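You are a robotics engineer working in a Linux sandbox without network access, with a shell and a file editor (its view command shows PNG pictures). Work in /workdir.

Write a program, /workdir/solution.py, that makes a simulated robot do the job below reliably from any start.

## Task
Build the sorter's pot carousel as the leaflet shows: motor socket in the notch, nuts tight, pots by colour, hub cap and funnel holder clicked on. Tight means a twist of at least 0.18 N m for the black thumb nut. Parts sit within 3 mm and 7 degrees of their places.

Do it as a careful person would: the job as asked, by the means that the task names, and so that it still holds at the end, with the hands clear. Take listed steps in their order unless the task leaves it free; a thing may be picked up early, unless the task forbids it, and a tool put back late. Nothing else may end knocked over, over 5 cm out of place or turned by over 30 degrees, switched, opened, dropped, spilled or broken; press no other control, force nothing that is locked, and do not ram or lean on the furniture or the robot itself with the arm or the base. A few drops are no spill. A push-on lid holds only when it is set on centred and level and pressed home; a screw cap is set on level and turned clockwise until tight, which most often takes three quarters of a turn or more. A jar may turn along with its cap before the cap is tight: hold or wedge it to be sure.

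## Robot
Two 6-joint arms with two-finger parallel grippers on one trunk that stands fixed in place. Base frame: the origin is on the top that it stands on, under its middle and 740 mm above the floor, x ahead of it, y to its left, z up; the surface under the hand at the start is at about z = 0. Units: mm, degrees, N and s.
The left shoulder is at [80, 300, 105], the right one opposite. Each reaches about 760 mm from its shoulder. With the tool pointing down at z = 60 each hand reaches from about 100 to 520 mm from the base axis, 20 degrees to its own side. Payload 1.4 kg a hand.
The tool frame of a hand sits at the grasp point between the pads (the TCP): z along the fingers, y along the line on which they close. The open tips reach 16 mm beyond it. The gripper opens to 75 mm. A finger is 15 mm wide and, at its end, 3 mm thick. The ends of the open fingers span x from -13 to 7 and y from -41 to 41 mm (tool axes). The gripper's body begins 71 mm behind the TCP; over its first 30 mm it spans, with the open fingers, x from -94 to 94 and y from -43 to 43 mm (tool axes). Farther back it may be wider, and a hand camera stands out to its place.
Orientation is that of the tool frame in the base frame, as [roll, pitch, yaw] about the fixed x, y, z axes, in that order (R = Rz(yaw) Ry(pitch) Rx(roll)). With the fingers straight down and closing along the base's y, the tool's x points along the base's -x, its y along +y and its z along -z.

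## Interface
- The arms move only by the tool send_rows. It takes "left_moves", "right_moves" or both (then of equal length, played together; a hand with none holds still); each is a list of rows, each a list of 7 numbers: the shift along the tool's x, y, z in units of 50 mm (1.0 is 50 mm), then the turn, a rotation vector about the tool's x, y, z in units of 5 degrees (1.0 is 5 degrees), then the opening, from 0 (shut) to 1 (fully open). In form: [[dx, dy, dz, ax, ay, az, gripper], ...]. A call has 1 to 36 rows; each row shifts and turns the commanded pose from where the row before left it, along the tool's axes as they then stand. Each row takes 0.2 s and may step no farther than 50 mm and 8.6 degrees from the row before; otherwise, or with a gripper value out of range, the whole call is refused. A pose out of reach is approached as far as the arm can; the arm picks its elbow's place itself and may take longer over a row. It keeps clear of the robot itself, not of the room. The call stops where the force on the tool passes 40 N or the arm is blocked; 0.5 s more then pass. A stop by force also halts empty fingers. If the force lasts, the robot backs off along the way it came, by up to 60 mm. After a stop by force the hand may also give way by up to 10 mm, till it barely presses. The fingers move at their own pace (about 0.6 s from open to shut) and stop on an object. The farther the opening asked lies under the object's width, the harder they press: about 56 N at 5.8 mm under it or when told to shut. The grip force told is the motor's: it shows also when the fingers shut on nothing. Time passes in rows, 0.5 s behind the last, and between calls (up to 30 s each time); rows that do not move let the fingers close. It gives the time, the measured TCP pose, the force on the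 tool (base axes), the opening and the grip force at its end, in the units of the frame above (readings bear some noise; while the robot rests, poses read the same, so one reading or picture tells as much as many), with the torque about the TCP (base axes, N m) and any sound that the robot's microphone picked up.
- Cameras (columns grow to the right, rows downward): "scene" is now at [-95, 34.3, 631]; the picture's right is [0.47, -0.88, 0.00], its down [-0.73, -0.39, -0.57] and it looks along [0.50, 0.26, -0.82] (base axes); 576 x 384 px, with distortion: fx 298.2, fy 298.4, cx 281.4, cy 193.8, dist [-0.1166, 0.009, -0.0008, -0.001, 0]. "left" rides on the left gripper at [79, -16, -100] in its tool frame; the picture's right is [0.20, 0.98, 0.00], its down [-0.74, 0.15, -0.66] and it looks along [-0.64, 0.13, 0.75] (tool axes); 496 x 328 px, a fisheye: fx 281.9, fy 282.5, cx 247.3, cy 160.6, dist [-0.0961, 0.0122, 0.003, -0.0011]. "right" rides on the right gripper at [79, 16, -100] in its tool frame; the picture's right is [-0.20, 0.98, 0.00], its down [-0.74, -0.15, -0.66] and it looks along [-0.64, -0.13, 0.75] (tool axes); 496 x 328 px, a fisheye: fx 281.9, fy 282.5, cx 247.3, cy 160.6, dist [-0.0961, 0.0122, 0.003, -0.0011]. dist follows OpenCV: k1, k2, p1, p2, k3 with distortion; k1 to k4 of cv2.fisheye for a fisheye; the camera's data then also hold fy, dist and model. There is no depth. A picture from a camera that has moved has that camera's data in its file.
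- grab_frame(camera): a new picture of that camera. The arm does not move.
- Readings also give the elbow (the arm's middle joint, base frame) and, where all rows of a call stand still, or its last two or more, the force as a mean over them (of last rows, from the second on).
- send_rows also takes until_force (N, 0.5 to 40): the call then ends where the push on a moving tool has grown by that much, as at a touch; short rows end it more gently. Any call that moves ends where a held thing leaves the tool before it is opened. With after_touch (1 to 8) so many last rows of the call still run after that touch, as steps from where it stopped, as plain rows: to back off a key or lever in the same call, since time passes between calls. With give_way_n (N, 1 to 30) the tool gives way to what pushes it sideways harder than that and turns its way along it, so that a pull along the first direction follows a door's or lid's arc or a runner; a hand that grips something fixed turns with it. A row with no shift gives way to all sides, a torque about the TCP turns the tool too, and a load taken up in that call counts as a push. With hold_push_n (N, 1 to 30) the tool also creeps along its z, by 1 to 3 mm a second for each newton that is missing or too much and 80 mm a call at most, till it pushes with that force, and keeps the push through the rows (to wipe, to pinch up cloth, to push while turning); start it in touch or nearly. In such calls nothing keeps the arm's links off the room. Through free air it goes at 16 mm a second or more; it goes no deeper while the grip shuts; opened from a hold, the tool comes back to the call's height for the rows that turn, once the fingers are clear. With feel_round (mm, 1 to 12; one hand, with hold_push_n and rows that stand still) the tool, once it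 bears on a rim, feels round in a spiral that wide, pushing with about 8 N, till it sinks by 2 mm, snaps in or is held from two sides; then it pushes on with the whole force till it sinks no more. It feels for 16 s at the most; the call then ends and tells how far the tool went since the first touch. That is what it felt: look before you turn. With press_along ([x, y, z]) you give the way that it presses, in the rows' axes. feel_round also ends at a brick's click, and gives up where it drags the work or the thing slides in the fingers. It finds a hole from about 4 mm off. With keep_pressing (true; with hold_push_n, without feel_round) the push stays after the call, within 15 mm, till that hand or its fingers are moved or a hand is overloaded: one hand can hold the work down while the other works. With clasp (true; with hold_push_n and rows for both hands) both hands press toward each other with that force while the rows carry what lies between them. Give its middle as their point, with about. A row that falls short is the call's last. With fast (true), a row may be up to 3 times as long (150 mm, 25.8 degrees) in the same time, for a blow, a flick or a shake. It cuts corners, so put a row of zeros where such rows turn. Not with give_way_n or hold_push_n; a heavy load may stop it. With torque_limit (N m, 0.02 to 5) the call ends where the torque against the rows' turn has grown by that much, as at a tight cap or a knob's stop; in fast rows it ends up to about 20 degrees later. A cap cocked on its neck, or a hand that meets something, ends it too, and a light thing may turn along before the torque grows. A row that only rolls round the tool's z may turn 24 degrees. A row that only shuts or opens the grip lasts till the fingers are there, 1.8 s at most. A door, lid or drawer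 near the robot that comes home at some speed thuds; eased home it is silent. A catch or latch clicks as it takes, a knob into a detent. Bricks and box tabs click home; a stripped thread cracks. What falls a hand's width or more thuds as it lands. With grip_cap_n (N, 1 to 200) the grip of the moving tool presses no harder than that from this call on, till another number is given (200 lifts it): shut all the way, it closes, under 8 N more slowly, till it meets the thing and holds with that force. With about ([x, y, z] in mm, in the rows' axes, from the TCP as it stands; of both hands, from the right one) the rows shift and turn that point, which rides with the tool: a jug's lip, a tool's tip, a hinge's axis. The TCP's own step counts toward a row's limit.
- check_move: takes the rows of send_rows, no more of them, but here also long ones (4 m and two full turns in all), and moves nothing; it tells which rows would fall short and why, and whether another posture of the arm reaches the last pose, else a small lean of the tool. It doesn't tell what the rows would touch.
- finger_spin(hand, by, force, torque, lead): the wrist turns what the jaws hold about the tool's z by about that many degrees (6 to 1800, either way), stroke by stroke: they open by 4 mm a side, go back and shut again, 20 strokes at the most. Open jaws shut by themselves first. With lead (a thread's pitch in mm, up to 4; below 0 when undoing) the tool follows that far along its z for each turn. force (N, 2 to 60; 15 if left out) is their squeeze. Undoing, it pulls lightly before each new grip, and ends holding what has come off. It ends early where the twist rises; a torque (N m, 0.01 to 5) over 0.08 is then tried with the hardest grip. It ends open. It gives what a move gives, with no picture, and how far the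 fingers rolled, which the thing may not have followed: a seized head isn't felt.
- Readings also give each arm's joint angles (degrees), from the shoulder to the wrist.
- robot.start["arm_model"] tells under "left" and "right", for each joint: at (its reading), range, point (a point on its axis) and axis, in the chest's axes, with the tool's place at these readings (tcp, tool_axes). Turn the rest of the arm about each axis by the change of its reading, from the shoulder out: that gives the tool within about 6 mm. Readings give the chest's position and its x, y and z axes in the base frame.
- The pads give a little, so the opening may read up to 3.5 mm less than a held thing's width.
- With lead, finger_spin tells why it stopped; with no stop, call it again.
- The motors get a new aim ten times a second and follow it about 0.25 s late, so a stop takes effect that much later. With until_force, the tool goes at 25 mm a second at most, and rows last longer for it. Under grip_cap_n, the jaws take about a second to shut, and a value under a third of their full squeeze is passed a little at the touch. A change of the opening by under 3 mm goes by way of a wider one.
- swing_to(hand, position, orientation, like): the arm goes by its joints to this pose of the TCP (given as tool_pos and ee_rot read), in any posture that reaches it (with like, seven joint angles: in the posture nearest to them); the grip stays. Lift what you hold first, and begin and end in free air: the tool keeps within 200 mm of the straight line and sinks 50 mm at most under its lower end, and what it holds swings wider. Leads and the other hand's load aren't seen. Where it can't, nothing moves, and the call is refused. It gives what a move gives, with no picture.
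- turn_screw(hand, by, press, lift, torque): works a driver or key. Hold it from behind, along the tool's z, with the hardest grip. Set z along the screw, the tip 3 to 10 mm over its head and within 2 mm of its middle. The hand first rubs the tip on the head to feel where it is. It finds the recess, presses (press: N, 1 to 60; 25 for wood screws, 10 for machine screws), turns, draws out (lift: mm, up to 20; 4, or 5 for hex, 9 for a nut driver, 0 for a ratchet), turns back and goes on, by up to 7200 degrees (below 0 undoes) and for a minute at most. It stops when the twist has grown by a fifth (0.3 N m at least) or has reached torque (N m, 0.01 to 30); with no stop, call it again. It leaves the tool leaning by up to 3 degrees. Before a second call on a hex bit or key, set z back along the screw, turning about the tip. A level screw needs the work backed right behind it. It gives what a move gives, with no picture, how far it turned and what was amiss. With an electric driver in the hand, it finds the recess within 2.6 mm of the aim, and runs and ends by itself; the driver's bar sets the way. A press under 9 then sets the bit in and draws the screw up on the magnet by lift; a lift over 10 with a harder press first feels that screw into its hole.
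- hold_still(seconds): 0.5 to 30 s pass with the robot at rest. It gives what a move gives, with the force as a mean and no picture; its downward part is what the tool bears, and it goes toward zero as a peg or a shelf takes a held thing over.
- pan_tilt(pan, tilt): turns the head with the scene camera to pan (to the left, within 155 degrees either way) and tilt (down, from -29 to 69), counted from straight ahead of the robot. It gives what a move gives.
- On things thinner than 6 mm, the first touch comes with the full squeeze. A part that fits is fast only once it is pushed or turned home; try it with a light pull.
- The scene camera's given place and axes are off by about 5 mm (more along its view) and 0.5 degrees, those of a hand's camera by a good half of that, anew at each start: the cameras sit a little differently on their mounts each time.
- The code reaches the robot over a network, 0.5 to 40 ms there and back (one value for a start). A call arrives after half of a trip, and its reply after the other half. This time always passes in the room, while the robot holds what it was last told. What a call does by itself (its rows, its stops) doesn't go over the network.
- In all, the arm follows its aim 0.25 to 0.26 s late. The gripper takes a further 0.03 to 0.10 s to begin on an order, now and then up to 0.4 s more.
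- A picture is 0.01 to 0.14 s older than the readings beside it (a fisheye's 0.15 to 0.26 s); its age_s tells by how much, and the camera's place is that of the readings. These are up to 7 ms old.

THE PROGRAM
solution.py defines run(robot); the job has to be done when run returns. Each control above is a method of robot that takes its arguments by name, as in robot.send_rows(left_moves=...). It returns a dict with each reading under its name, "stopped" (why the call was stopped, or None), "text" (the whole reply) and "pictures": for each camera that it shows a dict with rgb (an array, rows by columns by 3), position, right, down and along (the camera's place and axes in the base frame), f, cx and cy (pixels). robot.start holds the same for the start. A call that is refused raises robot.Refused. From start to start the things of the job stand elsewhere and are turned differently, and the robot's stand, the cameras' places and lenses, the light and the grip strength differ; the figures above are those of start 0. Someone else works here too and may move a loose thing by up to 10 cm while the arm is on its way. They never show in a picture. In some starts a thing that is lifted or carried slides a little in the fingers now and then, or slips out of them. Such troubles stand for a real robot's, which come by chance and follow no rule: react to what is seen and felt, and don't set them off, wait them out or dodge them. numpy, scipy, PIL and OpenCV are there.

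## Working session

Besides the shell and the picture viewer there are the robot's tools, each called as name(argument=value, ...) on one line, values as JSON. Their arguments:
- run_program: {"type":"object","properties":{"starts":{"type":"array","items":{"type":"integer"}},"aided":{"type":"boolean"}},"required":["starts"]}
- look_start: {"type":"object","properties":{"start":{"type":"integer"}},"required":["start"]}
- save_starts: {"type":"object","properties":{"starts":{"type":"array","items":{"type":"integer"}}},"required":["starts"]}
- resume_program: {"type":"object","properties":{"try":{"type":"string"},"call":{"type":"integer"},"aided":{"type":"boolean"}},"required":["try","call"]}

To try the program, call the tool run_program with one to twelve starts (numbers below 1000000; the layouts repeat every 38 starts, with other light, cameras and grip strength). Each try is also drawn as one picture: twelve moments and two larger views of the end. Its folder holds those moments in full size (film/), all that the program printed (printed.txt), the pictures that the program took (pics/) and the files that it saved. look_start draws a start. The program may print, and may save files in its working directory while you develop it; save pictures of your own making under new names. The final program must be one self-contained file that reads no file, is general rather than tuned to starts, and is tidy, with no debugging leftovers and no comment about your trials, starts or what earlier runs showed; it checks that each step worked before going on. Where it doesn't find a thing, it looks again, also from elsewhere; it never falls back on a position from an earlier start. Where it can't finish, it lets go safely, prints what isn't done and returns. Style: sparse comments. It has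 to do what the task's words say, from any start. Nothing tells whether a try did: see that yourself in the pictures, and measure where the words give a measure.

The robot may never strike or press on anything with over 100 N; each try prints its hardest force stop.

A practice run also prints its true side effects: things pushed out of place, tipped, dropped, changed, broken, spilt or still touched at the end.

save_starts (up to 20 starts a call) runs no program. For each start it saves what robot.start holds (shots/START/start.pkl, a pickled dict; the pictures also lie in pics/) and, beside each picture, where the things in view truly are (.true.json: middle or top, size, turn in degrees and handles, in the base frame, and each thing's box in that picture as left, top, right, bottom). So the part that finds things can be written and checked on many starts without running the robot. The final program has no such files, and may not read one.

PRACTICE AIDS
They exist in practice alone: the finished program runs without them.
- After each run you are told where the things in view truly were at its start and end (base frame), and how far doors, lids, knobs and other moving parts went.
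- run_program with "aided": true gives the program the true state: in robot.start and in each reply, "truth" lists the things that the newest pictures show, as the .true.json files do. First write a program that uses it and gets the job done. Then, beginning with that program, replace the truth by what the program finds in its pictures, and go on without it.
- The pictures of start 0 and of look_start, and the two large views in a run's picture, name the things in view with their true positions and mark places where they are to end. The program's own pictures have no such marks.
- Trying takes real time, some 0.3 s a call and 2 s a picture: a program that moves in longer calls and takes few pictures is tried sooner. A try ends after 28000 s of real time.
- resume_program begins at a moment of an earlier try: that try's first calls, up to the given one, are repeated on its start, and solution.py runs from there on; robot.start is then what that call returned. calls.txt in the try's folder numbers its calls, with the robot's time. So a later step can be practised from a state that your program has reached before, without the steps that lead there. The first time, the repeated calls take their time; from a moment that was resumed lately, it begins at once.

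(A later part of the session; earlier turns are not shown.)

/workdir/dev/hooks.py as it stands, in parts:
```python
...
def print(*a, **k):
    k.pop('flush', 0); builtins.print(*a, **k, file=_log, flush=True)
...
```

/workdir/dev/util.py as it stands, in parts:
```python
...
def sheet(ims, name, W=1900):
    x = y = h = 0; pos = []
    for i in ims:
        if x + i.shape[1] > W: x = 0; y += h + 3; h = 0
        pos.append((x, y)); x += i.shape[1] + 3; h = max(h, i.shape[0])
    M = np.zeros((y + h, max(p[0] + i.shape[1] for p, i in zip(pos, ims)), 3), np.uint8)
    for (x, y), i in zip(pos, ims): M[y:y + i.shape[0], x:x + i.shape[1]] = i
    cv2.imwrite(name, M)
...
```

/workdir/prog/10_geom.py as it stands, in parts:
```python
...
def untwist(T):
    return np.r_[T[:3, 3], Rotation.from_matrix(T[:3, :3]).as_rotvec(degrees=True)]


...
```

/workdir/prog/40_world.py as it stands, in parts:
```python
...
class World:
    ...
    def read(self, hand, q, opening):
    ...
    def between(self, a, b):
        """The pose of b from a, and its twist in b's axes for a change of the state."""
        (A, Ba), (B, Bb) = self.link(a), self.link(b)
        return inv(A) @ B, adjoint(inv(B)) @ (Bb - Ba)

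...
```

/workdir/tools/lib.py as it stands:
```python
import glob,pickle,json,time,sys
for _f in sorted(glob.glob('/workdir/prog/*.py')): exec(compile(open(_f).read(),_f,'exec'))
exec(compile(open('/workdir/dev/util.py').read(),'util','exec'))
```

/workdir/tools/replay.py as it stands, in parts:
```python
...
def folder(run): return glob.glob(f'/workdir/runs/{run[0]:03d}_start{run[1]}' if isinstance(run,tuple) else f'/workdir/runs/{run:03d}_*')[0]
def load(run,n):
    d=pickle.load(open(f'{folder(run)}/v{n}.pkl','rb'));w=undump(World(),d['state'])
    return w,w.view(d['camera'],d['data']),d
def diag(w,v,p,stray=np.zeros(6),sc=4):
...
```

run_program(starts=[69,66,57,52,45,62,41,54])

```text
start 69: the program ran to its end; ended at 1309 s after 606 calls; force stops 0; side effects: none; picture: runs/026_start69/film.png
truly, at the start (base frame, mm): carousel base middle [369.0, 239.0, 94.0], turned -160.0 degrees; stepper motor middle [245.0, 25.0, 53.0], turned 162.0 degrees; motor plate middle [342.0, 2.0, 15.0], turned -90.0 degrees; turntable middle [390.0, 560.0, 15.0], turned -90.0 degrees; red sorting pot middle [252.0, 463.0, 22.0], turned -69.0 degrees; yellow sorting pot middle [361.0, 418.0, 22.0], turned -90.0 degrees; green sorting pot middle [181.0, 565.0, 18.0], turned 102.0 degrees; feed funnel middle [384.0, -105.0, 27.0], turned 89.0 degrees; black thumb nut middle [258.0, -38.0, 11.0], turned -90.0 degrees; black thumb nut middle [197.0, -54.0, 7.0], turned -159.0 degrees; hub cap middle [416.0, 419.0, 12.0], turned 59.0 degrees; funnel holder middle [435.0, -4.0, 14.0], turned -90.0 degrees; teal club t-shirt middle [331.0, -342.0, 39.0], its own corners (two of the hem, then the upper outer ends) [[412.0, -347.0, 6.0], [336.0, -365.0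, 5.0], [315.0, -244.0, 5.0], [392.0, -415.0, 7.0]], the middle of its top edge [239.0, -290.0, 6.0], 17% lying open; shirt basket middle [340.0, -332.0, 40.0], turned 180.0 degrees; carousel leaflet middle [610.0, 250.0, 133.0], turned -90.0 degrees; grey pot tray middle [352.0, 518.0, 5.0], turned -90.0 degrees
truly, at the end (base frame, mm): carousel base middle [367.0, 237.0, 94.0], turned -160.0 degrees; turntable middle [391.0, 246.0, 98.0], turned -69.0 degrees; red sorting pot middle [337.0, 225.0, 109.0], turned -99.0 degrees; yellow sorting pot middle [412.0, 190.0, 109.0], turned -124.0 degrees; green sorting pot middle [447.0, 267.0, 109.0], turned 42.0 degrees; blue sorting pot middle [371.0, 300.0, 109.0], turned -144.0 degrees; feed funnel middle [335.0, 226.0, 168.0], turned 130.0 degrees; funnel holder middle [318.0, 219.0, 180.0], turned -160.0 degrees; teal club t-shirt middle [331.0, -342.0, 39.0], its own corners (two of the hem, then the upper outer ends) [[412.0, -347.0, 6.0], [336.0, -365.0, 5.0], [315.0, -244.0, 5.0], [392.0, -415.0, 7.0]], the middle of its top edge [239.0, -290.0, 6.0], 17% lying open; shirt basket middle [340.0, -332.0, 40.0], turned 180.0 degrees; grey pot tray middle [352.0, 518.0, 5.0], turned -90.0 degrees

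start 66: the program ran to its end; ended at 1108 s after 503 calls; force stops 0; side effects: none; picture: runs/026_start66/film.png
truly, at the start (base frame, mm): carousel base middle [315.0, 250.0, 94.0], turned -90.0 degrees; stepper motor middle [176.0, 60.0, 49.0], turned -76.0 degrees; motor plate middle [342.0, 2.0, 15.0], turned -90.0 degrees; turntable middle [388.0, 575.0, 15.0], turned -90.0 degrees; red sorting pot middle [240.0, 507.0, 22.0], turned -131.0 degrees; yellow sorting pot middle [330.0, 431.0, 22.0], turned 176.0 degrees; green sorting pot middle [105.0, 607.0, 18.0], turned 94.0 degrees; feed funnel middle [394.0, -151.0, 27.0], turned 174.0 degrees; black thumb nut middle [227.0, -14.0, 11.0], turned 82.0 degrees; black thumb nut middle [285.0, -85.0, 11.0], turned 32.0 degrees; hub cap middle [421.0, 344.0, 8.0], turned 127.0 degrees; funnel holder middle [435.0, -4.0, 14.0], turned -90.0 degrees; teal club t-shirt middle [331.0, -342.0, 39.0], its own corners (two of the hem, then the upper outer ends) [[412.0, -347.0, 6.0], [336.0, -365.0, 5.0], [315.0, -244.0, 5.0], [392.0, -415.0, 7.0]], the middle of its top edge [239.0, -290.0, 6.0], 17% lying open; shirt basket middle [340.0, -332.0, 40.0], turned 180.0 degrees; carousel leaflet middle [609.0, 276.0, 133.0], turned -89.0 degrees; grey pot tray middle [350.0, 533.0, 5.0], turned -90.0 degrees
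truly, at the end (base frame, mm): carousel base middle [314.0, 252.0, 94.0], turned -90.0 degrees; turntable middle [314.0, 277.0, 98.0], turned -90.0 degrees; red sorting pot middle [315.0, 218.0, 111.0], turned -121.0 degrees; yellow sorting pot middle [374.0, 277.0, 109.0], turned 139.0 degrees; green sorting pot middle [315.0, 336.0, 109.0], turned 41.0 degrees; blue sorting pot middle [255.0, 277.0, 109.0], turned -82.0 degrees; feed funnel middle [313.0, 218.0, 168.0], turned 153.0 degrees; hub cap middle [314.0, 277.0, 117.0], turned 91.0 degrees; funnel holder middle [313.0, 200.0, 180.0], turned -88.0 degrees; teal club t-shirt middle [331.0, -342.0, 39.0], its own corners (two of the hem, then the upper outer ends) [[412.0, -347.0, 6.0], [336.0, -365.0, 5.0], [315.0, -244.0, 5.0], [392.0, -415.0, 7.0]], the middle of its top edge [239.0, -290.0, 6.0], 17% lying open; shirt basket middle [340.0, -332.0, 40.0], turned 180.0 degrees; grey pot tray middle [350.0, 533.0, 5.0], turned -90.0 degrees

start 57: the program ran to its end; ended at 1247 s after 571 calls; force stops 0; side effects: none; picture: runs/026_start57/film.png
truly, at the start (base frame, mm): carousel base middle [301.0, 220.0, 94.0], turned -10.0 degrees; stepper motor middle [247.0, 37.0, 53.0], turned 78.0 degrees; motor plate middle [344.0, 6.0, 15.0], turned -89.0 degrees; turntable middle [388.0, 575.0, 15.0], turned -90.0 degrees; red sorting pot middle [132.0, 484.0, 18.0], turned 102.0 degrees; yellow sorting pot middle [358.0, 433.0, 22.0], turned -90.0 degrees; green sorting pot middle [158.0, 598.0, 18.0], turned 111.0 degrees; blue sorting pot middle [269.0, 423.0, 22.0], turned -5.0 degrees; feed funnel middle [387.0, -129.0, 27.0], turned 58.0 degrees; black thumb nut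 middle [123.0, -65.0, 7.0], turned -28.0 degrees; black thumb nut middle [327.0, -142.0, 11.0], turned 81.0 degrees; hub cap middle [432.0, 406.0, 12.0], turned 143.0 degrees; funnel holder middle [437.0, 1.0, 14.0], turned -89.0 degrees; teal club t-shirt middle [331.0, -342.0, 39.0], its own corners (two of the hem, then the upper outer ends) [[412.0, -347.0, 6.0], [336.0, -365.0, 5.0], [315.0, -244.0, 5.0], [392.0, -415.0, 7.0]], the middle of its top edge [239.0, -290.0, 6.0], 17% lying open; shirt basket middle [340.0, -332.0, 40.0], turned 180.0 degrees; carousel leaflet middle [611.0, 236.0, 133.0], turned -91.0 degrees
truly, at the end (base frame, mm): carousel base middle [304.0, 223.0, 94.0], turned -8.0 degrees; turntable middle [279.0, 227.0, 98.0], turned 173.0 degrees; red sorting pot middle [337.0, 219.0, 109.0], turned 22.0 degrees; yellow sorting pot middle [288.0, 286.0, 109.0], turned -113.0 degrees; green sorting pot middle [222.0, 235.0, 109.0], turned 36.0 degrees; blue sorting pot middle [272.0, 169.0, 109.0], turned -52.0 degrees; feed funnel middle [338.0, 219.0, 168.0], turned 65.0 degrees; hub cap middle [280.0, 227.0, 117.0], turned 143.0 degrees; funnel holder middle [356.0, 217.0, 180.0], turned -9.0 degrees; teal club t-shirt middle [331.0, -342.0, 39.0], its own corners (two of the hem, then the upper outer ends) [[412.0, -347.0, 6.0], [336.0, -365.0, 5.0], [315.0, -244.0, 5.0], [392.0, -415.0, 7.0]], the middle of its top edge [239.0, -290.0, 6.0], 17% lying open; shirt basket middle [340.0, -332.0, 40.0], turned 180.0 degrees; grey pot tray middle [353.0, 537.0, 5.0], turned -89.0 degrees

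start 52: the program ran to its end; ended at 1561 s after 703 calls; force stops 0; side effects: none; picture: runs/026_start52/film.png
truly, at the start (base frame, mm): carousel base middle [321.0, 173.0, 94.0], turned 173.0 degrees; stepper motor middle [95.0, -52.0, 49.0], turned -150.0 degrees; motor plate middle [346.0, -95.0, 15.0], turned -92.0 degrees; turntable middle [388.0, 475.0, 15.0], turned -90.0 degrees; red sorting pot middle [248.0, 501.0, 22.0], turned 0.0 degrees; yellow sorting pot middle [358.0, 333.0, 22.0], turned -90.0 degrees; green sorting pot middle [106.0, 484.0, 18.0], turned -1.0 degrees; blue sorting pot middle [260.0, 329.0, 22.0], turned 71.0 degrees; feed funnel middle [385.0, -248.0, 27.0], turned 157.0 degrees; black thumb nut middle [225.0, -143.0, 12.0], turned 24.0 degrees; black thumb nut middle [308.0, -235.0, 11.0], turned -171.0 degrees; hub cap middle [442.0, 333.0, 12.0], turned -90.0 degrees; funnel holder middle [439.0, -104.0, 14.0], turned -92.0 degrees; teal club t-shirt middle [331.0, -442.0, 39.0], its own corners (two of the hem, then the upper outer ends) [[412.0, -447.0, 6.0], [336.0, -465.0, 5.0], [315.0, -344.0, 5.0], [392.0, -515.0, 7.0]], the middle of its top edge [239.0, -389.0, 6.0], 17% lying open; shirt basket middle [340.0, -432.0, 40.0], turned 180.0 degrees; grey pot tray middle [350.0, 433.0, 5.0], turned -90.0 degrees
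truly, at the end (base frame, mm): carousel base middle [317.0, 172.0, 94.0], turned 173.0 degrees; turntable middle [342.0, 168.0, 98.0], turned -97.0 degrees; red sorting pot middle [285.0, 176.0, 109.0], turned -67.0 degrees; yellow sorting pot middle [335.0, 109.0, 109.0], turned -153.0 degrees; green sorting pot middle [401.0, 160.0, 109.0], turned -95.0 degrees; blue sorting pot middle [350.0, 226.0, 109.0], turned 91.0 degrees; feed funnel middle [283.0, 176.0, 168.0], turned 157.0 degrees; hub cap middle [342.0, 168.0, 117.0], turned -131.0 degrees; funnel holder middle [265.0, 178.0, 180.0], turned 172.0 degrees; teal club t-shirt middle [331.0, -442.0, 39.0], its own corners (two of the hem, then the upper outer ends) [[412.0, -447.0, 6.0], [336.0, -465.0, 5.0], [315.0, -344.0, 5.0], [392.0, -515.0, 7.0]], the middle of its top edge [239.0, -389.0, 6.0], 17% lying open; grey pot tray middle [350.0, 433.0, 5.0], turned -90.0 degrees; shirt basket middle [340.0, -432.0, 40.0], turned 180.0 degrees

start 45: the program ran to its end; ended at 4285 s after 1840 calls; force stops 0; side effects: none; picture: runs/026_start45/film.png
truly, at the start (base frame, mm): carousel base middle [312.0, 158.0, 94.0], turned -90.0 degrees; stepper motor middle [144.0, 36.0, 49.0], turned 174.0 degrees; motor plate middle [342.0, -98.0, 15.0], turned -90.0 degrees; turntable middle [388.0, 475.0, 15.0], turned -90.0 degrees; red sorting pot middle [257.0, 365.0, 22.0], turned 3.0 degrees; yellow sorting pot middle [358.0, 333.0, 22.0], turned -90.0 degrees; green sorting pot middle [26.0, 481.0, 18.0], turned 131.0 degrees; blue sorting pot middle [159.0, 332.0, 18.0], turned 53.0 degrees; feed funnel middle [463.0, -152.0, 24.0], turned 58.0 degrees; black thumb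 nut middle [242.0, -93.0, 11.0], turned 48.0 degrees; black thumb nut middle [327.0, -232.0, 11.0], turned -171.0 degrees; hub cap middle [419.0, 221.0, 8.0], turned -50.0 degrees; funnel holder middle [450.0, -80.0, 14.0], turned -60.0 degrees; teal club t-shirt middle [331.0, -442.0, 39.0], its own corners (two of the hem, then the upper outer ends) [[412.0, -447.0, 6.0], [336.0, -465.0, 5.0], [315.0, -344.0, 5.0], [392.0, -515.0, 7.0]], the middle of its top edge [239.0, -389.0, 6.0], 17% lying open; shirt basket middle [340.0, -432.0, 40.0], turned 180.0 degrees; grey pot tray middle [350.0, 433.0, 5.0], turned -90.0 degrees
truly, at the end (base frame, mm): carousel base middle [313.0, 163.0, 94.0], turned -90.0 degrees; turntable middle [313.0, 188.0, 98.0], turned 179.0 degrees; red sorting pot middle [313.0, 128.0, 109.0], turned 45.0 degrees; yellow sorting pot middle [373.0, 187.0, 109.0], turned -88.0 degrees; green sorting pot middle [313.0, 247.0, 109.0], turned 63.0 degrees; blue sorting pot middle [254.0, 188.0, 109.0], turned -138.0 degrees; feed funnel middle [726.0, -146.0, 21.0], turned 106.0 degrees; hub cap middle [313.0, 188.0, 117.0], turned -41.0 degrees; funnel holder middle [313.0, 111.0, 181.0], turned -91.0 degrees; teal club t-shirt middle [331.0, -442.0, 39.0], its own corners (two of the hem, then the upper outer ends) [[412.0, -447.0, 6.0], [336.0, -465.0, 5.0], [315.0, -344.0, 5.0], [392.0, -515.0, 7.0]], the middle of its top edge [239.0, -389.0, 6.0], 17% lying open; grey pot tray middle [350.0, 433.0, 5.0], turned -90.0 degrees; shirt basket middle [340.0, -432.0, 40.0], turned 180.0 degrees

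start 62: the program ran to its end; ended at 664 s after 284 calls; force stops 0; side effects: none; picture: runs/026_start62/film.png
truly, at the start (base frame, mm): carousel base middle [348.0, 155.0, 94.0], turned -166.0 degrees; stepper motor middle [258.0, -41.0, 53.0], turned -90.0 degrees; motor plate middle [342.0, -98.0, 15.0], turned -90.0 degrees; turntable middle [386.0, 460.0, 15.0], turned -89.0 degrees; red sorting pot middle [181.0, 421.0, 18.0], turned 165.0 degrees; yellow sorting pot middle [319.0, 318.0, 22.0], turned -119.0 degrees; green sorting pot middle [98.0, 484.0, 18.0], turned 155.0 degrees; blue sorting pot middle [235.0, 320.0, 22.0], turned -16.0 degrees; feed funnel middle [576.0, -156.0, 23.0], turned 39.0 degrees; black thumb nut middle [181.0, -31.0, 7.0], turned 114.0 degrees; black thumb nut middle [211.0, -182.0, 13.0], turned 90.0 degrees; hub cap middle [400.0, 336.0, 12.0], turned -72.0 degrees; funnel holder middle [434.0, -133.0, 14.0], turned -11.0 degrees; grey pot tray middle [349.0, 418.0, 5.0], turned -89.0 degrees; teal club t-shirt middle [331.0, -442.0, 39.0], its own corners (two of the hem, then the upper outer ends) [[412.0, -447.0, 6.0], [336.0, -465.0, 5.0], [315.0, -344.0, 5.0], [392.0, -515.0, 7.0]], the middle of its top edge [239.0, -389.0, 6.0], 17% lying open; shirt basket middle [340.0, -432.0, 40.0], turned 180.0 degrees
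truly, at the end (base frame, mm): carousel base middle [354.0, 147.0, 94.0], turned -161.0 degrees; stepper motor middle [376.0, 158.0, 70.0], turned -161.0 degrees; motor plate middle [379.0, 155.0, 64.0], turned 19.0 degrees; turntable middle [386.0, 461.0, 15.0], turned -89.0 degrees; red sorting pot middle [159.0, 421.0, 21.0], turned 94.0 degrees; feed funnel middle [607.0, -141.0, 23.0], turned 20.0 degrees; black thumb nut middle [330.0, 139.0, 74.0], turned 170.0 degrees; black thumb nut middle [167.0, 304.0, 57.0], turned 79.0 degrees; funnel holder middle [416.0, 429.0, 47.0], turned 4.0 degrees; teal club t-shirt middle [331.0, -442.0, 39.0], its own corners (two of the hem, then the upper outer ends) [[412.0, -447.0, 6.0], [336.0, -465.0, 5.0], [315.0, -344.0, 5.0], [392.0, -515.0, 7.0]], the middle of its top edge [239.0, -389.0, 6.0], 17% lying open; white motor tray middle [312.0, 328.0, 65.0], turned -101.0 degrees; shirt basket middle [340.0, -432.0, 40.0], turned 180.0 degrees; grey pot tray middle [349.0, 418.0, 5.0], turned -89.0 degrees

start 41: the program ran to its end; ended at 1323 s after 590 calls; force stops 0; side effects: none; picture: runs/026_start41/film.png
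truly, at the start (base frame, mm): carousel base middle [331.0, -83.0, 94.0], turned -5.0 degrees; stepper motor middle [258.0, -241.0, 53.0], turned -90.0 degrees; motor plate middle [342.0, -298.0, 15.0], turned -90.0 degrees; turntable middle [388.0, 275.0, 15.0], turned -90.0 degrees; red sorting pot middle [161.0, 246.0, 18.0], turned -105.0 degrees; yellow sorting pot middle [358.0, 133.0, 22.0], turned -90.0 degrees; green sorting pot middle [242.0, 297.0, 22.0], turned 113.0 degrees; blue sorting pot middle [283.0, 151.0, 22.0], turned -177.0 degrees; feed funnel middle [599.0, -374.0, 23.0], turned -140.0 degrees; black thumb nut middle [256.0, -304.0, 11.0], turned -111.0 degrees; black thumb nut middle [224.0, -427.0, 12.0], turned -169.0 degrees; hub cap middle [411.0, 43.0, 8.0], turned 112.0 degrees; funnel holder middle [435.0, -304.0, 14.0], turned -90.0 degrees; white motor tray middle [350.0, -333.0, 20.0], turned -90.0 degrees; grey pot tray middle [350.0, 233.0, 5.0], turned -90.0 degrees; green plug middle [260.0, 432.0, 7.0], turned 180.0 degrees
truly, at the end (base frame, mm): carousel base middle [330.0, -84.0, 94.0], turned -5.0 degrees; turntable middle [305.0, -83.0, 98.0], turned 175.0 degrees; red sorting pot middle [363.0, -89.0, 109.0], turned 157.0 degrees; yellow sorting pot middle [309.0, -25.0, 109.0], turned -111.0 degrees; green sorting pot middle [246.0, -79.0, 109.0], turned 29.0 degrees; blue sorting pot middle [299.0, -142.0, 109.0], turned -44.0 degrees; feed funnel middle [364.0, -88.0, 168.0], turned -96.0 degrees; hub cap middle [305.0, -83.0, 117.0], turned 159.0 degrees; funnel holder middle [382.0, -90.0, 180.0], turned -3.0 degrees; green plug middle [260.0, 432.0, 7.0], turned 180.0 degrees; white motor tray middle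 [350.0, -333.0, 20.0], turned -90.0 degrees; teal club t-shirt middle [331.0, -642.0, 39.0], its own corners (two of the hem, then the upper outer ends) [[412.0, -647.0, 6.0], [336.0, -665.0, 5.0], [315.0, -544.0, 5.0], [392.0, -715.0, 7.0]], the middle of its top edge [239.0, -589.0, 6.0], 17% lying open; shirt basket middle [340.0, -632.0, 40.0], turned 180.0 degrees; grey pot tray middle [350.0, 233.0, 5.0], turned -90.0 degrees

start 54: the program ran to its end; ended at 1256 s after 562 calls; force stops 0; side effects: none; picture: runs/026_start54/film.png
truly, at the start (base frame, mm): carousel base middle [284.0, -94.0, 94.0], turned 2.0 degrees; stepper motor middle [246.0, -250.0, 53.0], turned 35.0 degrees; motor plate middle [342.0, -298.0, 15.0], turned -90.0 degrees; turntable middle [388.0, 275.0, 15.0], turned -90.0 degrees; red sorting pot middle [182.0, 225.0, 18.0], turned -170.0 degrees; yellow sorting pot middle [322.0, 140.0, 22.0], turned -90.0 degrees; green sorting pot middle [248.0, 331.0, 22.0], turned -90.0 degrees; blue sorting pot middle [111.0, 63.0, 18.0], turned -109.0 degrees; feed funnel middle [386.0, -409.0, 27.0], turned 83.0 degrees; black thumb nut middle [280.0, -343.0, 11.0], turned -159.0 degrees; hub cap middle [405.0, 32.0, 8.0], turned -148.0 degrees; funnel holder middle [435.0, -303.0, 14.0], turned -90.0 degrees; white motor tray middle [350.0, -333.0, 20.0], turned -90.0 degrees; grey pot tray middle [350.0, 233.0, 5.0], turned -90.0 degrees; green plug middle [260.0, 432.0, 7.0], turned 180.0 degrees; blue plug middle [207.0, 434.0, 7.0], turned -180.0 degrees
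truly, at the end (base frame, mm): carousel base middle [283.0, -95.0, 94.0], turned 3.0 degrees; turntable middle [258.0, -97.0, 98.0], turned -177.0 degrees; red sorting pot middle [317.0, -94.0, 109.0], turned 164.0 degrees; yellow sorting pot middle [255.0, -39.0, 109.0], turned -138.0 degrees; green sorting pot middle [200.0, -101.0, 109.0], turned -156.0 degrees; blue sorting pot middle [261.0, -155.0, 109.0], turned -127.0 degrees; feed funnel middle [317.0, -93.0, 168.0], turned 136.0 degrees; hub cap middle [258.0, -97.0, 117.0], turned -91.0 degrees; funnel holder middle [335.0, -93.0, 180.0], turned 3.0 degrees; blue plug middle [207.0, 434.0, 7.0], turned -180.0 degrees; green plug middle [260.0, 432.0, 7.0], turned 180.0 degrees; yellow plug middle [155.0, 432.0, 7.0], turned 180.0 degrees; white motor tray middle [350.0, -333.0, 20.0], turned -90.0 degrees; teal club t-shirt middle [331.0, -642.0, 39.0], its own corners (two of the hem, then the upper outer ends) [[412.0, -647.0, 6.0], [336.0, -665.0, 5.0], [315.0, -544.0, 5.0], [392.0, -715.0, 7.0]], the middle of its top edge [239.0, -589.0, 6.0], 17% lying open; shirt basket middle [340.0, -632.0, 40.0], turned 180.0 degrees; grey pot tray middle [350.0, 233.0, 5.0], turned -90.0 degrees
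```

```bash
cd /workdir
tools/sum 26 | cut -c1-330 | head -120
```

```text
== 026_start41
   moto@20/36s (R) plat@48/115s (R) firs@85/186s (R) seco@211/501s (R) turn@277/680s cap@338/804s (R) blue@368/867s (R) gree@399/937s yell@471/1082s redp@500/1141s (R) hold@531/1207s (R) funn@558/1257s (R) end@589/1318s cpu102 real1884 
   The carousel is built.
  
== 026_start45
   moto@20/30s plat@47/110s firs@88/194s seco@206/502s (R+) 
   [293] TROUBLE the second nut does not go in
   [370] TROUBLE the second nut does not go in
   [374] TROUBLE the left arm was stopped
   [447] TROUBLE the second nut does not go in
   [525] TROUBLE the second nut does not go in
   [605] TROUBLE the second nut does not go in
   [676] TROUBLE the second nut does not go in
   [756] TROUBLE the second nut does not go in
   turn@858/1846s cap@886/1896s 
   [890] TROUBLE the cap is not where it was
   [936] TROUBLE the cap is not where it was
   blue@965/2047s gree@990/2097s yell@1016/2148s redp@1041/2191s hold@1066/2236s 
   [1099] TROUBLE the holder does not sit in its place
   [1113] TROUBLE the holder cannot be set down as it is held
   funn@1149/2391s 
   [1175] TROUBLE the fingers missed the funnel
   [1179] TROUBLE the funnel is not where it was
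   [1280] TROUBLE the funnel is nowhere to be seen
   [1394] TROUBLE the funnel is nowhere to be seen
   [1509] TROUBLE the funnel is nowhere to be seen
   [1623] TROUBLE the funnel is nowhere to be seen
   [1674] TROUBLE the funnel is not where it was
   [1788] TROUBLE the funnel is nowhere to be seen
   [1839] TROUBLE no grasp brings the funnel to its place
   [1839] TROUBLE no grasp brings the funnel to its place
   [1839] TROUBLE no grasp brings the funnel to its place
   [1839] TROUBLE no grasp brings the funnel to its place
   [1839] TROUBLE no grasp brings the funnel to its place
   Stopped: the funnel could not be mounted (no grasp brings the funnel to its place).
   Not done: funnel.
  
== 026_start52
   moto@20/30s plat@55/122s (R+) firs@114/258s seco@238/589s 
   [314] TROUBLE the second nut does not go in
   turn@423/1013s cap@447/1056s blue@471/1095s gree@520/1196s yell@547/1247s redp@576/1302s hold@603/1356s (R+) 
   [636] TROUBLE the holder cannot be set down as it is held
   funn@670/1486s end@702/1557s cpu125 real2327 
   The carousel is built.
  
== 026_start54
   moto@20/31s (R) plat@52/133s (R) firs@84/191s (R) seco@212/518s (R) turn@281/705s cap@309/761s (R) blue@342/829s (R) gree@370/885s yell@416/976s redp@440/1021s (R) 
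   [444] TROUBLE a pose is out of reach
   (R) 
   [446] TROUBLE the red pot is not where it was
   (R) hold@482/1101s (R) funn@535/1202s (R) end@561/1251s cpu104 real1869 
   The carousel is built.
  
== 026_start57
   moto@20/31s plat@50/129s firs@83/190s 
   [112] TROUBLE the base is not where it was
   [124] TROUBLE the base is not where it was
   [157] TROUBLE the first nut does not sit in its place
   seco@270/631s turn@343/800s cap@370/850s blue@397/906s gree@428/964s yell@456/1021s redp@483/1070s hold@510/1123s funn@539/1175s end@570/1243s cpu99 real1917 
   The carousel is built.
  
== 026_start62
   moto@20/30s plat@48/120s (R+) 
   TEXT 73 send_rows right hand out of reach, approached as far as the arm can: row 11 (row 11: the arm would meet the other arm; short by 12.0
   [73] TROUBLE the right arm was stopped
   firs@107/259s seco@225/562s 
   [241] TROUBLE the base is not where it was
   [246] TROUBLE the base is not where it was
   TEXT 250 send_rows heard: thud | stopped in row 18 (left hand): the held thing left the tool; the commanded pose is now the measured one
   [250] TROUBLE the second nut is not where it was
   [264] TROUBLE the second nut is not where it was
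   [275] TROUBLE the second nut is not where it was
   [284] TROUBLE no grasp brings the second nut to its place
   [284] TROUBLE no grasp brings the second nut to its place
   [284] TROUBLE no grasp brings the second nut to its place
   [284] TROUBLE no grasp brings the second nut to its place
   [284] TROUBLE no grasp brings the second nut to its place
   [284] TROUBLE no grasp brings the second nut to its place
   [284] TROUBLE no grasp brings the second nut to its place
   [284] TROUBLE no grasp brings the second nut to its place
   [284] TROUBLE no grasp brings the second nut to its place
   Stopped: the second nut could not be mounted (no grasp brings the second nut to its place).
   Not done: second nut, turntable, cap, blue pot, green pot, yellow pot, red pot, holder, funnel.
  
== 026_start66
   moto@20/30s plat@48/122s firs@81/185s seco@189/472s turn@277/672s cap@306/728s 
   [310] TROUBLE the cap is not where it was
   blue@339/782s gree@363/828s yell@389/877s redp@415/924s hold@444/984s funn@469/1027s end@502/1104s cpu96 real1693 
   The carousel is built.
  
== 026_start69
   moto@20/31s plat@45/106s firs@85/183s seco@240/552s turn@338/786s cap@367/840s blue@412/923s gree@448/984s yell@477/1043s redp@504/1093s hold@543/1175s funn@573/1232s end@605/1305s cpu104 real1918 
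   The carousel is built.
  
```

```bash
cd /workdir && awk '/first nut left False/,/CK [0-9]* second/' runs/026_start66/log.txt | grep -v "  look" | cut -c1-170 | head -50; grep -E "^(10[89]|11[0-9]) " runs/026_start66/calls.txt | tr '\n' ';'
```

```text
[81] leg first nut left False
[90] gripped 24.5 25.5
[100] gate 6.5 [0 0] [ 0.55  0.17  5.15  0.17  0.11 -0.03]
[101] started 4
[104] released 0.98 [  0.43  -0.15  -0.07  -0.06  -0.14 -20.86]
[104] stroke left 37.5 37.5
[113] whirled 150.0 5.59 5.56 [316.93 277.25 -89.84] [ 0.03 -1.29  0.91 -0.18  0.12  0.46]
[115] whirled 150.0 5.56 5.37 [316.98 276.4  -89.92] [-0.79 -0.02 -0.06  0.04 -0.25  0.09]
[117] whirled 150.0 5.37 5.19 [317.14 276.44 -89.98] [-1.08  0.61  0.91 -0.11  0.1  -0.12]
[119] whirled 150.0 5.19 4.92 [317.06 276.42 -90.02] [-0.49  0.33  0.23 -0.09  0.05 -0.17]
[121] whirled 150.0 4.92 4.68 [317.09 276.38 -89.99] [-0.6   0.47  0.34 -0.21  0.08  0.01]
[123] whirled 150.0 4.68 4.49 [316.99 276.34 -89.97] [-1.51 -0.26  0.93 -0.14  0.17  0.18]
[125] whirled 150.0 4.49 4.21 [317.11 276.37 -89.93] [0.32 0.9  0.53 0.04 0.45 0.36]
[127] whirled 150.0 4.21 4.08 [316.94 276.27 -89.93] [-1.43  1.2   0.58  0.08  0.24  0.19]
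[129] whirled 150.0 4.08 3.82 [316.93 276.54 -89.97] [-2.35  0.12  0.29 -0.02  0.27 -0.04]
[131] whirled 150.0 3.82 3.62 [316.77 276.55 -89.92] [-1.93  1.07  0.05 -0.03  0.41  0.1 ]
[133] whirled 150.0 3.62 3.49 [316.88 276.82 -89.99] [-1.83  0.37 -0.49  0.01  0.38  0.08]
[135] whirled 150.0 3.49 3.25 [317.03 276.64 -89.94] [-1.99  0.35 -1.51  0.08  0.3   0.11]
[137] whirled 150.0 3.25 3.13 [316.97 276.74 -89.93] [-4.35  0.22 -0.71  0.32  0.17  0.28]
[139] whirled 150.0 3.13 2.86 [316.94 276.73 -89.91] [-0.86  1.39 -1.71  0.16  0.38  0.16]
[141] whirled 150.0 2.86 2.71 [316.87 276.94 -89.9 ] [-3.3  -0.01 -0.97  0.1   0.21 -0.15]
[143] whirled 150.0 2.71 2.5 [316.91 276.91 -89.92] [-3.83 -0.04 -1.85  0.22  0.33  0.15]
[145] whirled 150.0 2.5 2.28 [316.9  276.97 -89.93] [-3.03  0.14 -1.54  0.17  0.3   0.07]
[147] whirled 150.0 2.28 2.05 [316.85 277.21 -89.9 ] [-4.74  1.44 -1.8   0.33  0.27  0.07]
[149] whirled 150.0 2.05 1.92 [316.8  277.46 -89.9 ] [-4.52  0.04 -1.61  0.19  0.17  0.12]
[151] whirled 150.0 1.92 1.71 [316.7  277.39 -89.9 ] [-4.97  0.4  -1.5   0.28  0.23 -0.31]
[153] whirled 150.0 1.71 1.52 [316.75 277.64 -89.93] [-3.95  0.33 -1.83  0.28  0.27  0.24]
[155] whirled 150.0 1.52 1.31 [316.69 277.74 -89.89] [-4.49  0.4  -2.17  0.4   0.2   0.04]
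[157] whirled 150.0 1.31 1.03 [316.89 277.9  -89.98] [-5.44 -0.02 -1.5   0.46  0.04 -0.08]
[159] whirled 150.0 1.03 0.9 [316.69 277.7  -89.88] [-5.54  0.31 -1.56  0.33  0.2   0.11]
[161] whirled 120.0 0.9 0.72 [316.83 278.06 -89.88] [-5.24  0.22 -1.84  0.21  0.26  0.14]
[162] turn 4 0.72 24.1 [0.41, -0.13, 0.1]
[164] turn 4 0.63 24.1 [0.06, 0.0, 0.08]
[166] turn 4 0.55 24.2 [0.24, -0.18, 0.11]
[168] whirled 30.0 0.55 0.59 [316.68 278.26 -89.95] [-4.95  1.17 -2.42  0.32  0.22  0.04]
[169] turn 4 0.59 24.1 [0.43, -0.13, 0.08]
[171] turn 4 0.5 24.1 [0.38, -0.21, 0.12]
[173] turn 4 0.42 24.1 [0.28, -0.19, 0.11]
[175] whirled 30.0 0.42 0.4 [316.66 278.41 -89.98] [-4.63  1.79 -2.32  0.26  0.16 -0.02]
[176] turn 4 0.4 24.2 [0.34, -0.17, 0.07]
[178] turn 4 0.32 24.1 [0.38, -0.04, 0.13]
   TEXT 180 send_rows stopped in row 7 (left hand): the torque grew by the amount asked; the commanded pose is now the measured one
[180] turn 3 0.23 24.2 [-0.12, 0.04, -0.01]
[182] whirled 22.5 0.23 0.16 [316.54 278.53 -90.03] [ 2.58  0.42  2.43 -0.35  0.67 -0.43]
   TEXT 185 send_rows stopped in row 4 (left hand): the torque grew by the amount asked; the commanded pose is now the measured one
[185] turn 1 0.16 24.7 [-0.02, 0.03, -0.21]
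[189] tight [-0.04 -0.02  0.22  0.01 -0.01 -0.  ]
CK 189 second nut  t=472 cpu=60 real=779
108 237.7 s grab_frame;109 241.3 s send_rows;110 244.0 s send_rows;111 244.0 s grab_frame;112 251.2 s send_rows;113 251.2 s grab_frame;114 258.4 s send_rows;115 258.4 s grab_frame;116 265.6 s send_rows;117 265.7 s grab_frame;118 272.9 s send_rows;119 272.9 s grab_frame;
```

```bash
cd /workdir && awk '/CK 206/,/\[293\] TROUBLE/' runs/026_start45/log.txt | cut -c1-130 | tail -34;  awk '/CK 238/,/\[314\] TROUBLE/' runs/026_start52/log.txt | grep -E "gate|grip" | cut -c1-130; awk '/CK 225/,/\[250\] TROUBLE/' runs/026_start62/log.txt | cut -c1-150
```

```text
  find second nut right [261. -82.  11.] yaw -0 tilt 0
[226] leg second nut left False
  look 229 l holder 0.93, funnel 0.66, SECOND 0.87
  look 231 l base 0.88, holder 0.87, SECOND 0.97
  look 233 l base 0.97, holder 0.88, SECOND 0.81
[234] gripped 24.7 25.5
  look 236 l base 0.95, holder 0.87, funnel 0.60, SECOND 0.74
  look 239 l BASE 0.99, plate 0.97, motor 0.76, SECOND 0.77, yellow 0.78, redpot 0.90, bluepo 0.79, cap 1.00
  look 241 l BASE 0.94, plate 0.88, motor 0.64, yellow 0.68, SECOND 0.67, redpot 0.94, bluepo 0.85, cap 1.00
  look 244 l BASE 0.99, plate 0.98, motor 0.65, yellow 0.65, SECOND 0.57, bluepo 0.78, cap 1.00
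[244] gate 6.5 [0 0] [ 1.07 -1.01  4.69 -0.02 -0.15 -0.08]
  look 247 l BASE 0.99, plate 0.98, motor 0.61, yellow 0.71, SECOND 0.57, bluepo 0.83, cap 1.00
[247] gate 6.5 [0 0] [ 1.11 -1.03  4.73 -0.01 -0.37  0.1 ]
  look 252 l BASE 0.99, plate 0.99, motor 0.66, yellow 0.68, SECOND 0.57, bluepo 0.84, cap 1.00
[252] gate 6.5 [0.56 0.57] [ 1.25 -0.97  4.69  0.09 -0.15 -0.19]
  look 255 l BASE 1.00, plate 0.98, motor 0.65, yellow 0.69, SECOND 0.56, bluepo 0.82, cap 1.00
[255] gate 6.5 [-0.57  0.56] [ 1.05 -0.85  4.78 -0.05 -0.25 -0.08]
  look 260 l BASE 0.99, plate 0.97, motor 0.62, yellow 0.72, SECOND 0.58, bluepo 0.83, cap 1.00
[260] gate 6.5 [-0.56 -0.57] [ 1.04 -0.92  4.76  0.12 -0.59 -0.15]
  look 265 l BASE 1.00, plate 0.97, motor 0.61, yellow 0.75, SECOND 0.59, bluepo 0.80, cap 1.00
[265] gate 6.5 [ 0.57 -0.56] [ 1.15 -0.89  4.84  0.23 -0.39  0.12]
  look 270 l BASE 0.98, plate 0.98, yellow 0.66, SECOND 0.53, bluepo 0.83, cap 1.00
[270] gate 6.5 [-0.05  1.6 ] [-0.44  1.46  5.44  0.45 -0.02 -0.06]
  look 273 l BASE 0.98, plate 0.98, yellow 0.63, SECOND 0.56, bluepo 0.82, cap 1.00
[273] gate 6.5 [-1.41  0.76] [-1.65  1.08  5.54  0.5  -0.22  0.05]
  look 278 l BASE 1.00, plate 0.97, motor 0.60, yellow 0.71, SECOND 0.55, bluepo 0.78, cap 1.00
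[278] gate 6.5 [-1.36 -0.84] [ 1.19 -1.03  4.81  0.02 -0.79 -0.31]
  look 283 l BASE 0.98, plate 0.98, motor 0.61, yellow 0.74, SECOND 0.55, bluepo 0.87, cap 1.00
[283] gate 6.5 [ 0.05 -1.6 ] [ 1.08 -1.1   4.85  0.06 -0.35 -0.13]
  look 288 l BASE 1.00, plate 0.98, motor 0.63, yellow 0.71, SECOND 0.52, bluepo 0.87, cap 1.00
[288] gate 6.5 [ 1.41 -0.76] [ 1.1  -1.01  4.92  0.17 -0.25 -0.  ]
  look 293 l BASE 0.96, plate 0.99, yellow 0.62, SECOND 0.56, bluepo 0.86, cap 1.00
[293] gate 6.5 [1.36 0.84] [ 0.75  1.87  5.44  0.55 -0.39 -0.09]
[293] TROUBLE the second nut does not go in
[248] gripped 24.3 25.5
[259] gate 6.5 [0 0] [ 0.92  0.64  5.36  0.19 -0.23  0.11]
[264] gate 6.5 [0 0] [-0.26 -5.78  5.55 -0.93  0.2   0.2 ]
[269] gate 6.5 [0.56 0.57] [-0.44  1.07  5.27  0.17 -0.09 -0.31]
[274] gate 6.5 [-0.57  0.56] [ 0.03  1.24  5.24 -0.08 -0.05  0.07]
[279] gate 6.5 [-0.56 -0.57] [-1.87 -2.23  5.3   0.17 -0.05  0.06]
[284] gate 6.5 [ 0.57 -0.56] [ 0.85 -2.47  4.86 -0.15 -0.26  0.13]
[289] gate 6.5 [-0.05  1.6 ] [-0.25  2.65  5.33  0.1   0.02 -0.1 ]
[294] gate 6.5 [-1.41  0.76] [-0.2   1.11  5.3   0.13  0.01  0.2 ]
[299] gate 6.5 [-1.36 -0.84] [-2.24 -1.66  5.45 -0.01  0.04  0.12]
[304] gate 6.5 [ 0.05 -1.6 ] [ 0.63 -2.55  4.77 -0.38 -0.22  0.13]
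[309] gate 6.5 [ 1.41 -0.76] [ 0.67 -2.51  4.77 -0.34 -0.05  0.14]
[314] gate 6.5 [1.36 0.84] [ 2.28  1.62  5.38  0.06 -0.18 -0.12]
CK 225 second nut  t=562 cpu=74 real=851
[225] leg second nut left False
  look 229 l SECOND 0.85
  look 231 l SECOND 0.79
  look 235 l SECOND 0.68
[237] gripped 24.2 25.5
  look 239 l SECOND 0.62
  look 241 l BASE 0.00, SECOND 0.00
[241] TROUBLE the base is not where it was
  look 244 l 
  find base left [355. 149.  93.] yaw -161 tilt 0
  look 246 l BASE 0.00, SECOND 0.00
[246] TROUBLE the base is not where it was
  look 249 l 
  find base left False
   TEXT 250 send_rows heard: thud | stopped in row 18 (left hand): the held thing left the tool; the commanded pose is now the measured one
[250] TROUBLE the second nut is not where it was
```

```bash
cd /workdir && cat > /tmp/a.py <<'E'
exec(open('/workdir/tools/replay.py').read())
import re
ims=[]
for r,ns in (((26,45),(233,236,239,241,244,260)),((26,52),(247,250,253,255,259,284))):
    have=sorted(int(re.findall(r'v(\d+)',f)[-1]) for f in glob.glob(folder(r)+'/v*.pkl'))
    for n in ns:
        n=min(have,key=lambda k:abs(k-n));w,v,d=load(r,n);p=w.parts['second nut'];print(r,n,untwist(w.between('left',p)[0])[:3],w.between('left',p)[0][:3,2],np.sqrt(np.diag(w.P[p.at,p.at]))[:3],end=' ')
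        i=diag(w,v,p);ims.append(cv2.resize(i,None,fx=310/i.shape[1],fy=310/i.shape[1]))
sheet(ims,'view/a.png')
E
python3 /tmp/a.py | cut -c1-300; awk '/CK 238/,/\[264\] gate/' runs/026_start52/log.txt | cut -c1-130
```

```text
(26, 45) 233 [ 0.47 -0.25 20.25] [ 0. -0. -1.] [0.44 1.01 0.41] second nut score 0.81 surprise 0.3 n 183 [-0.24 -0.03  0.14 -0.06  0.05 -0.21] {'black/black': (70, 0.58), 'black/plain': (114, 0.86)}
(26, 45) 236 [ 0.95  0.01 19.95] [-0. -0. -1.] [0.49 0.69 0.67] second nut score 0.74 surprise 0.8 n 163 [ 0.4  -0.32 -0.18 -0.09  0.1   0.07] {'black/black': (68, 0.6), 'black/dark': (19, 0.03), 'black/plain': (77, 0.96)}
(26, 45) 239 [ 0.5   0.14 20.11] [ 0.  0. -1.] [0.28 0.31 0.49] second nut score 0.77 surprise 0.7 n 163 [ 0.15 -0.05 -0.22 -0.01  0.12 -0.33] {'black/black': (69, 0.66), 'black/dark': (18, 0.03), 'black/plain': (76, 0.95), 'yellow/black': (2, 0.95)}
(26, 45) 241 [ 0.39  0.19 20.31] [-0.  0. -1.] [0.24 0.27 0.44] second nut score 0.68 surprise 0.1 n 162 [ 0.05 -0.   -0.05 -0.1  -0.03 -0.16] {'black/black': (68, 0.62), 'teal/black': (32, 0.9), 'black/dark': (16, 0.02), 'black/plain': (46, 0.8)}
(26, 45) 244 [ 0.34  0.2  20.37] [ 0.  0. -1.] [0.23 0.26 0.43] second nut score 0.58 surprise 0.1 n 163 [-0.02  0.02  0.07  0.05  0.06 -0.07] {'black/black': (68, 0.5), 'teal/black': (40, 0.56), 'black/dark': (18, 0.02), 'black/plain': (37, 0.9)}
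(26, 45) 260 [ 0.42  0.18 20.21] [-0.    0.01 -1.  ] [0.21 0.24 0.41] second nut score 0.58 surprise 0.3 n 163 [ 0.01 -0.04  0.08  0.08  0.08  0.01] {'black/black': (67, 0.5), 'teal/black': (40, 0.59), 'black/dark': (18, 0.0), 'black/plain': (37, 0.91)}
(26, 52) 247 [ 6.71 -0.81 20.69] [-0.51 -0.   -0.86] [0.74 1.11 0.47] second nut score 0.75 surprise 0.3 n 145 [ 0.11  0.04  0.61 -0.05 -0.06  0.14] {'black/black': (59, 0.3), 'black/plain': (86, 0.86)}
(26, 52) 250 [ 6.36 -0.02 18.91] [-0.51  0.   -0.86] [0.41 0.92 0.8 ] second nut score 0.57 surprise 3.4 n 133 [ 0.7  -0.47  0.59  0.75 -0.63  0.15] {'black/black': (58, 0.33), 'none/black': (9, 0.71), 'black/dark': (7, 0.29), 'black/plain': (61, 0.65)}
(26, 52) 252 [ 5.61  0.42 18.62] [-0.51 -0.01 -0.86] [0.3  0.61 0.37] second nut score 0.67 surprise 2.3 n 135 [ 0.31 -0.3  -0.15 -0.59 -0.49  0.13] {'black/black': (59, 0.97), 'black/dark': (5, 0.45), 'black/plain': (71, 0.62)}
(26, 52) 254 [ 5.37  0.58 18.89] [-0.5  -0.02 -0.86] [0.26 0.54 0.34] second nut score 0.72 surprise 0.8 n 136 [ 0.21 -0.21 -0.1  -0.24 -0.15 -0.04] {'black/black': (59, 0.97), 'none/black': (30, 0.34), 'black/dark': (5, 0.31), 'black/plain': (41, 0.96)}
(26, 52) 259 [ 5.23  0.67 19.06] [-0.5  -0.02 -0.87] [0.23 0.5  0.33] second nut score 0.67 surprise 0.4 n 134 [ 0.05 -0.11 -0.03 -0.22 -0.04 -0.08] {'black/black': (60, 0.96), 'teal/black': (27, 0.4), 'black/plain': (39, 0.8), 'black/dark': (5, 0.44), 'none/black': (4, 0.75)}
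(26, 52) 284 [ 4.92  0.64 19.26] [-0.48 -0.02 -0.87] [0.19 0.42 0.31] second nut score 0.63 surprise 0.4 n 135 [-0.02 -0.05  0.01 -0.2   0.02  0.1 ] {'black/black': (59, 0.97), 'teal/black': (25, 0.36), 'black/plain': (39, 0.7), 'black/dark': (6, 0.35), 'none/black': (6, 0.67)}
CK 238 second nut  t=589 cpu=74 real=907
[238] leg second nut left False
  look 241 l holder 0.95, funnel 0.90, SECOND 0.88
  look 243 l holder 0.88, funnel 0.93, SECOND 0.85
  look 247 l funnel 0.87, SECOND 0.76
[248] gripped 24.3 25.5
  look 250 l holder 0.95, funnel 0.88, SECOND 0.57
  look 252 l BASE 0.85, plate 0.94, motor 0.72, firstn 0.97, SECOND 0.68, yellow 0.78
  look 254 l BASE 0.73, plate 0.87, motor 0.69, firstn 0.97, yellow 0.78, SECOND 0.73, cap 0.76
  look 259 l BASE 0.62, plate 0.85, motor 0.71, firstn 0.79, yellow 0.76, SECOND 0.69, cap 0.75
[259] gate 6.5 [0 0] [ 0.92  0.64  5.36  0.19 -0.23  0.11]
  look 264 l BASE 0.70, plate 0.90, motor 0.74, firstn 0.83, yellow 0.73, SECOND 0.73, cap 0.79
[264] gate 6.5 [0 0] [-0.26 -5.78  5.55 -0.93  0.2   0.2 ]
```

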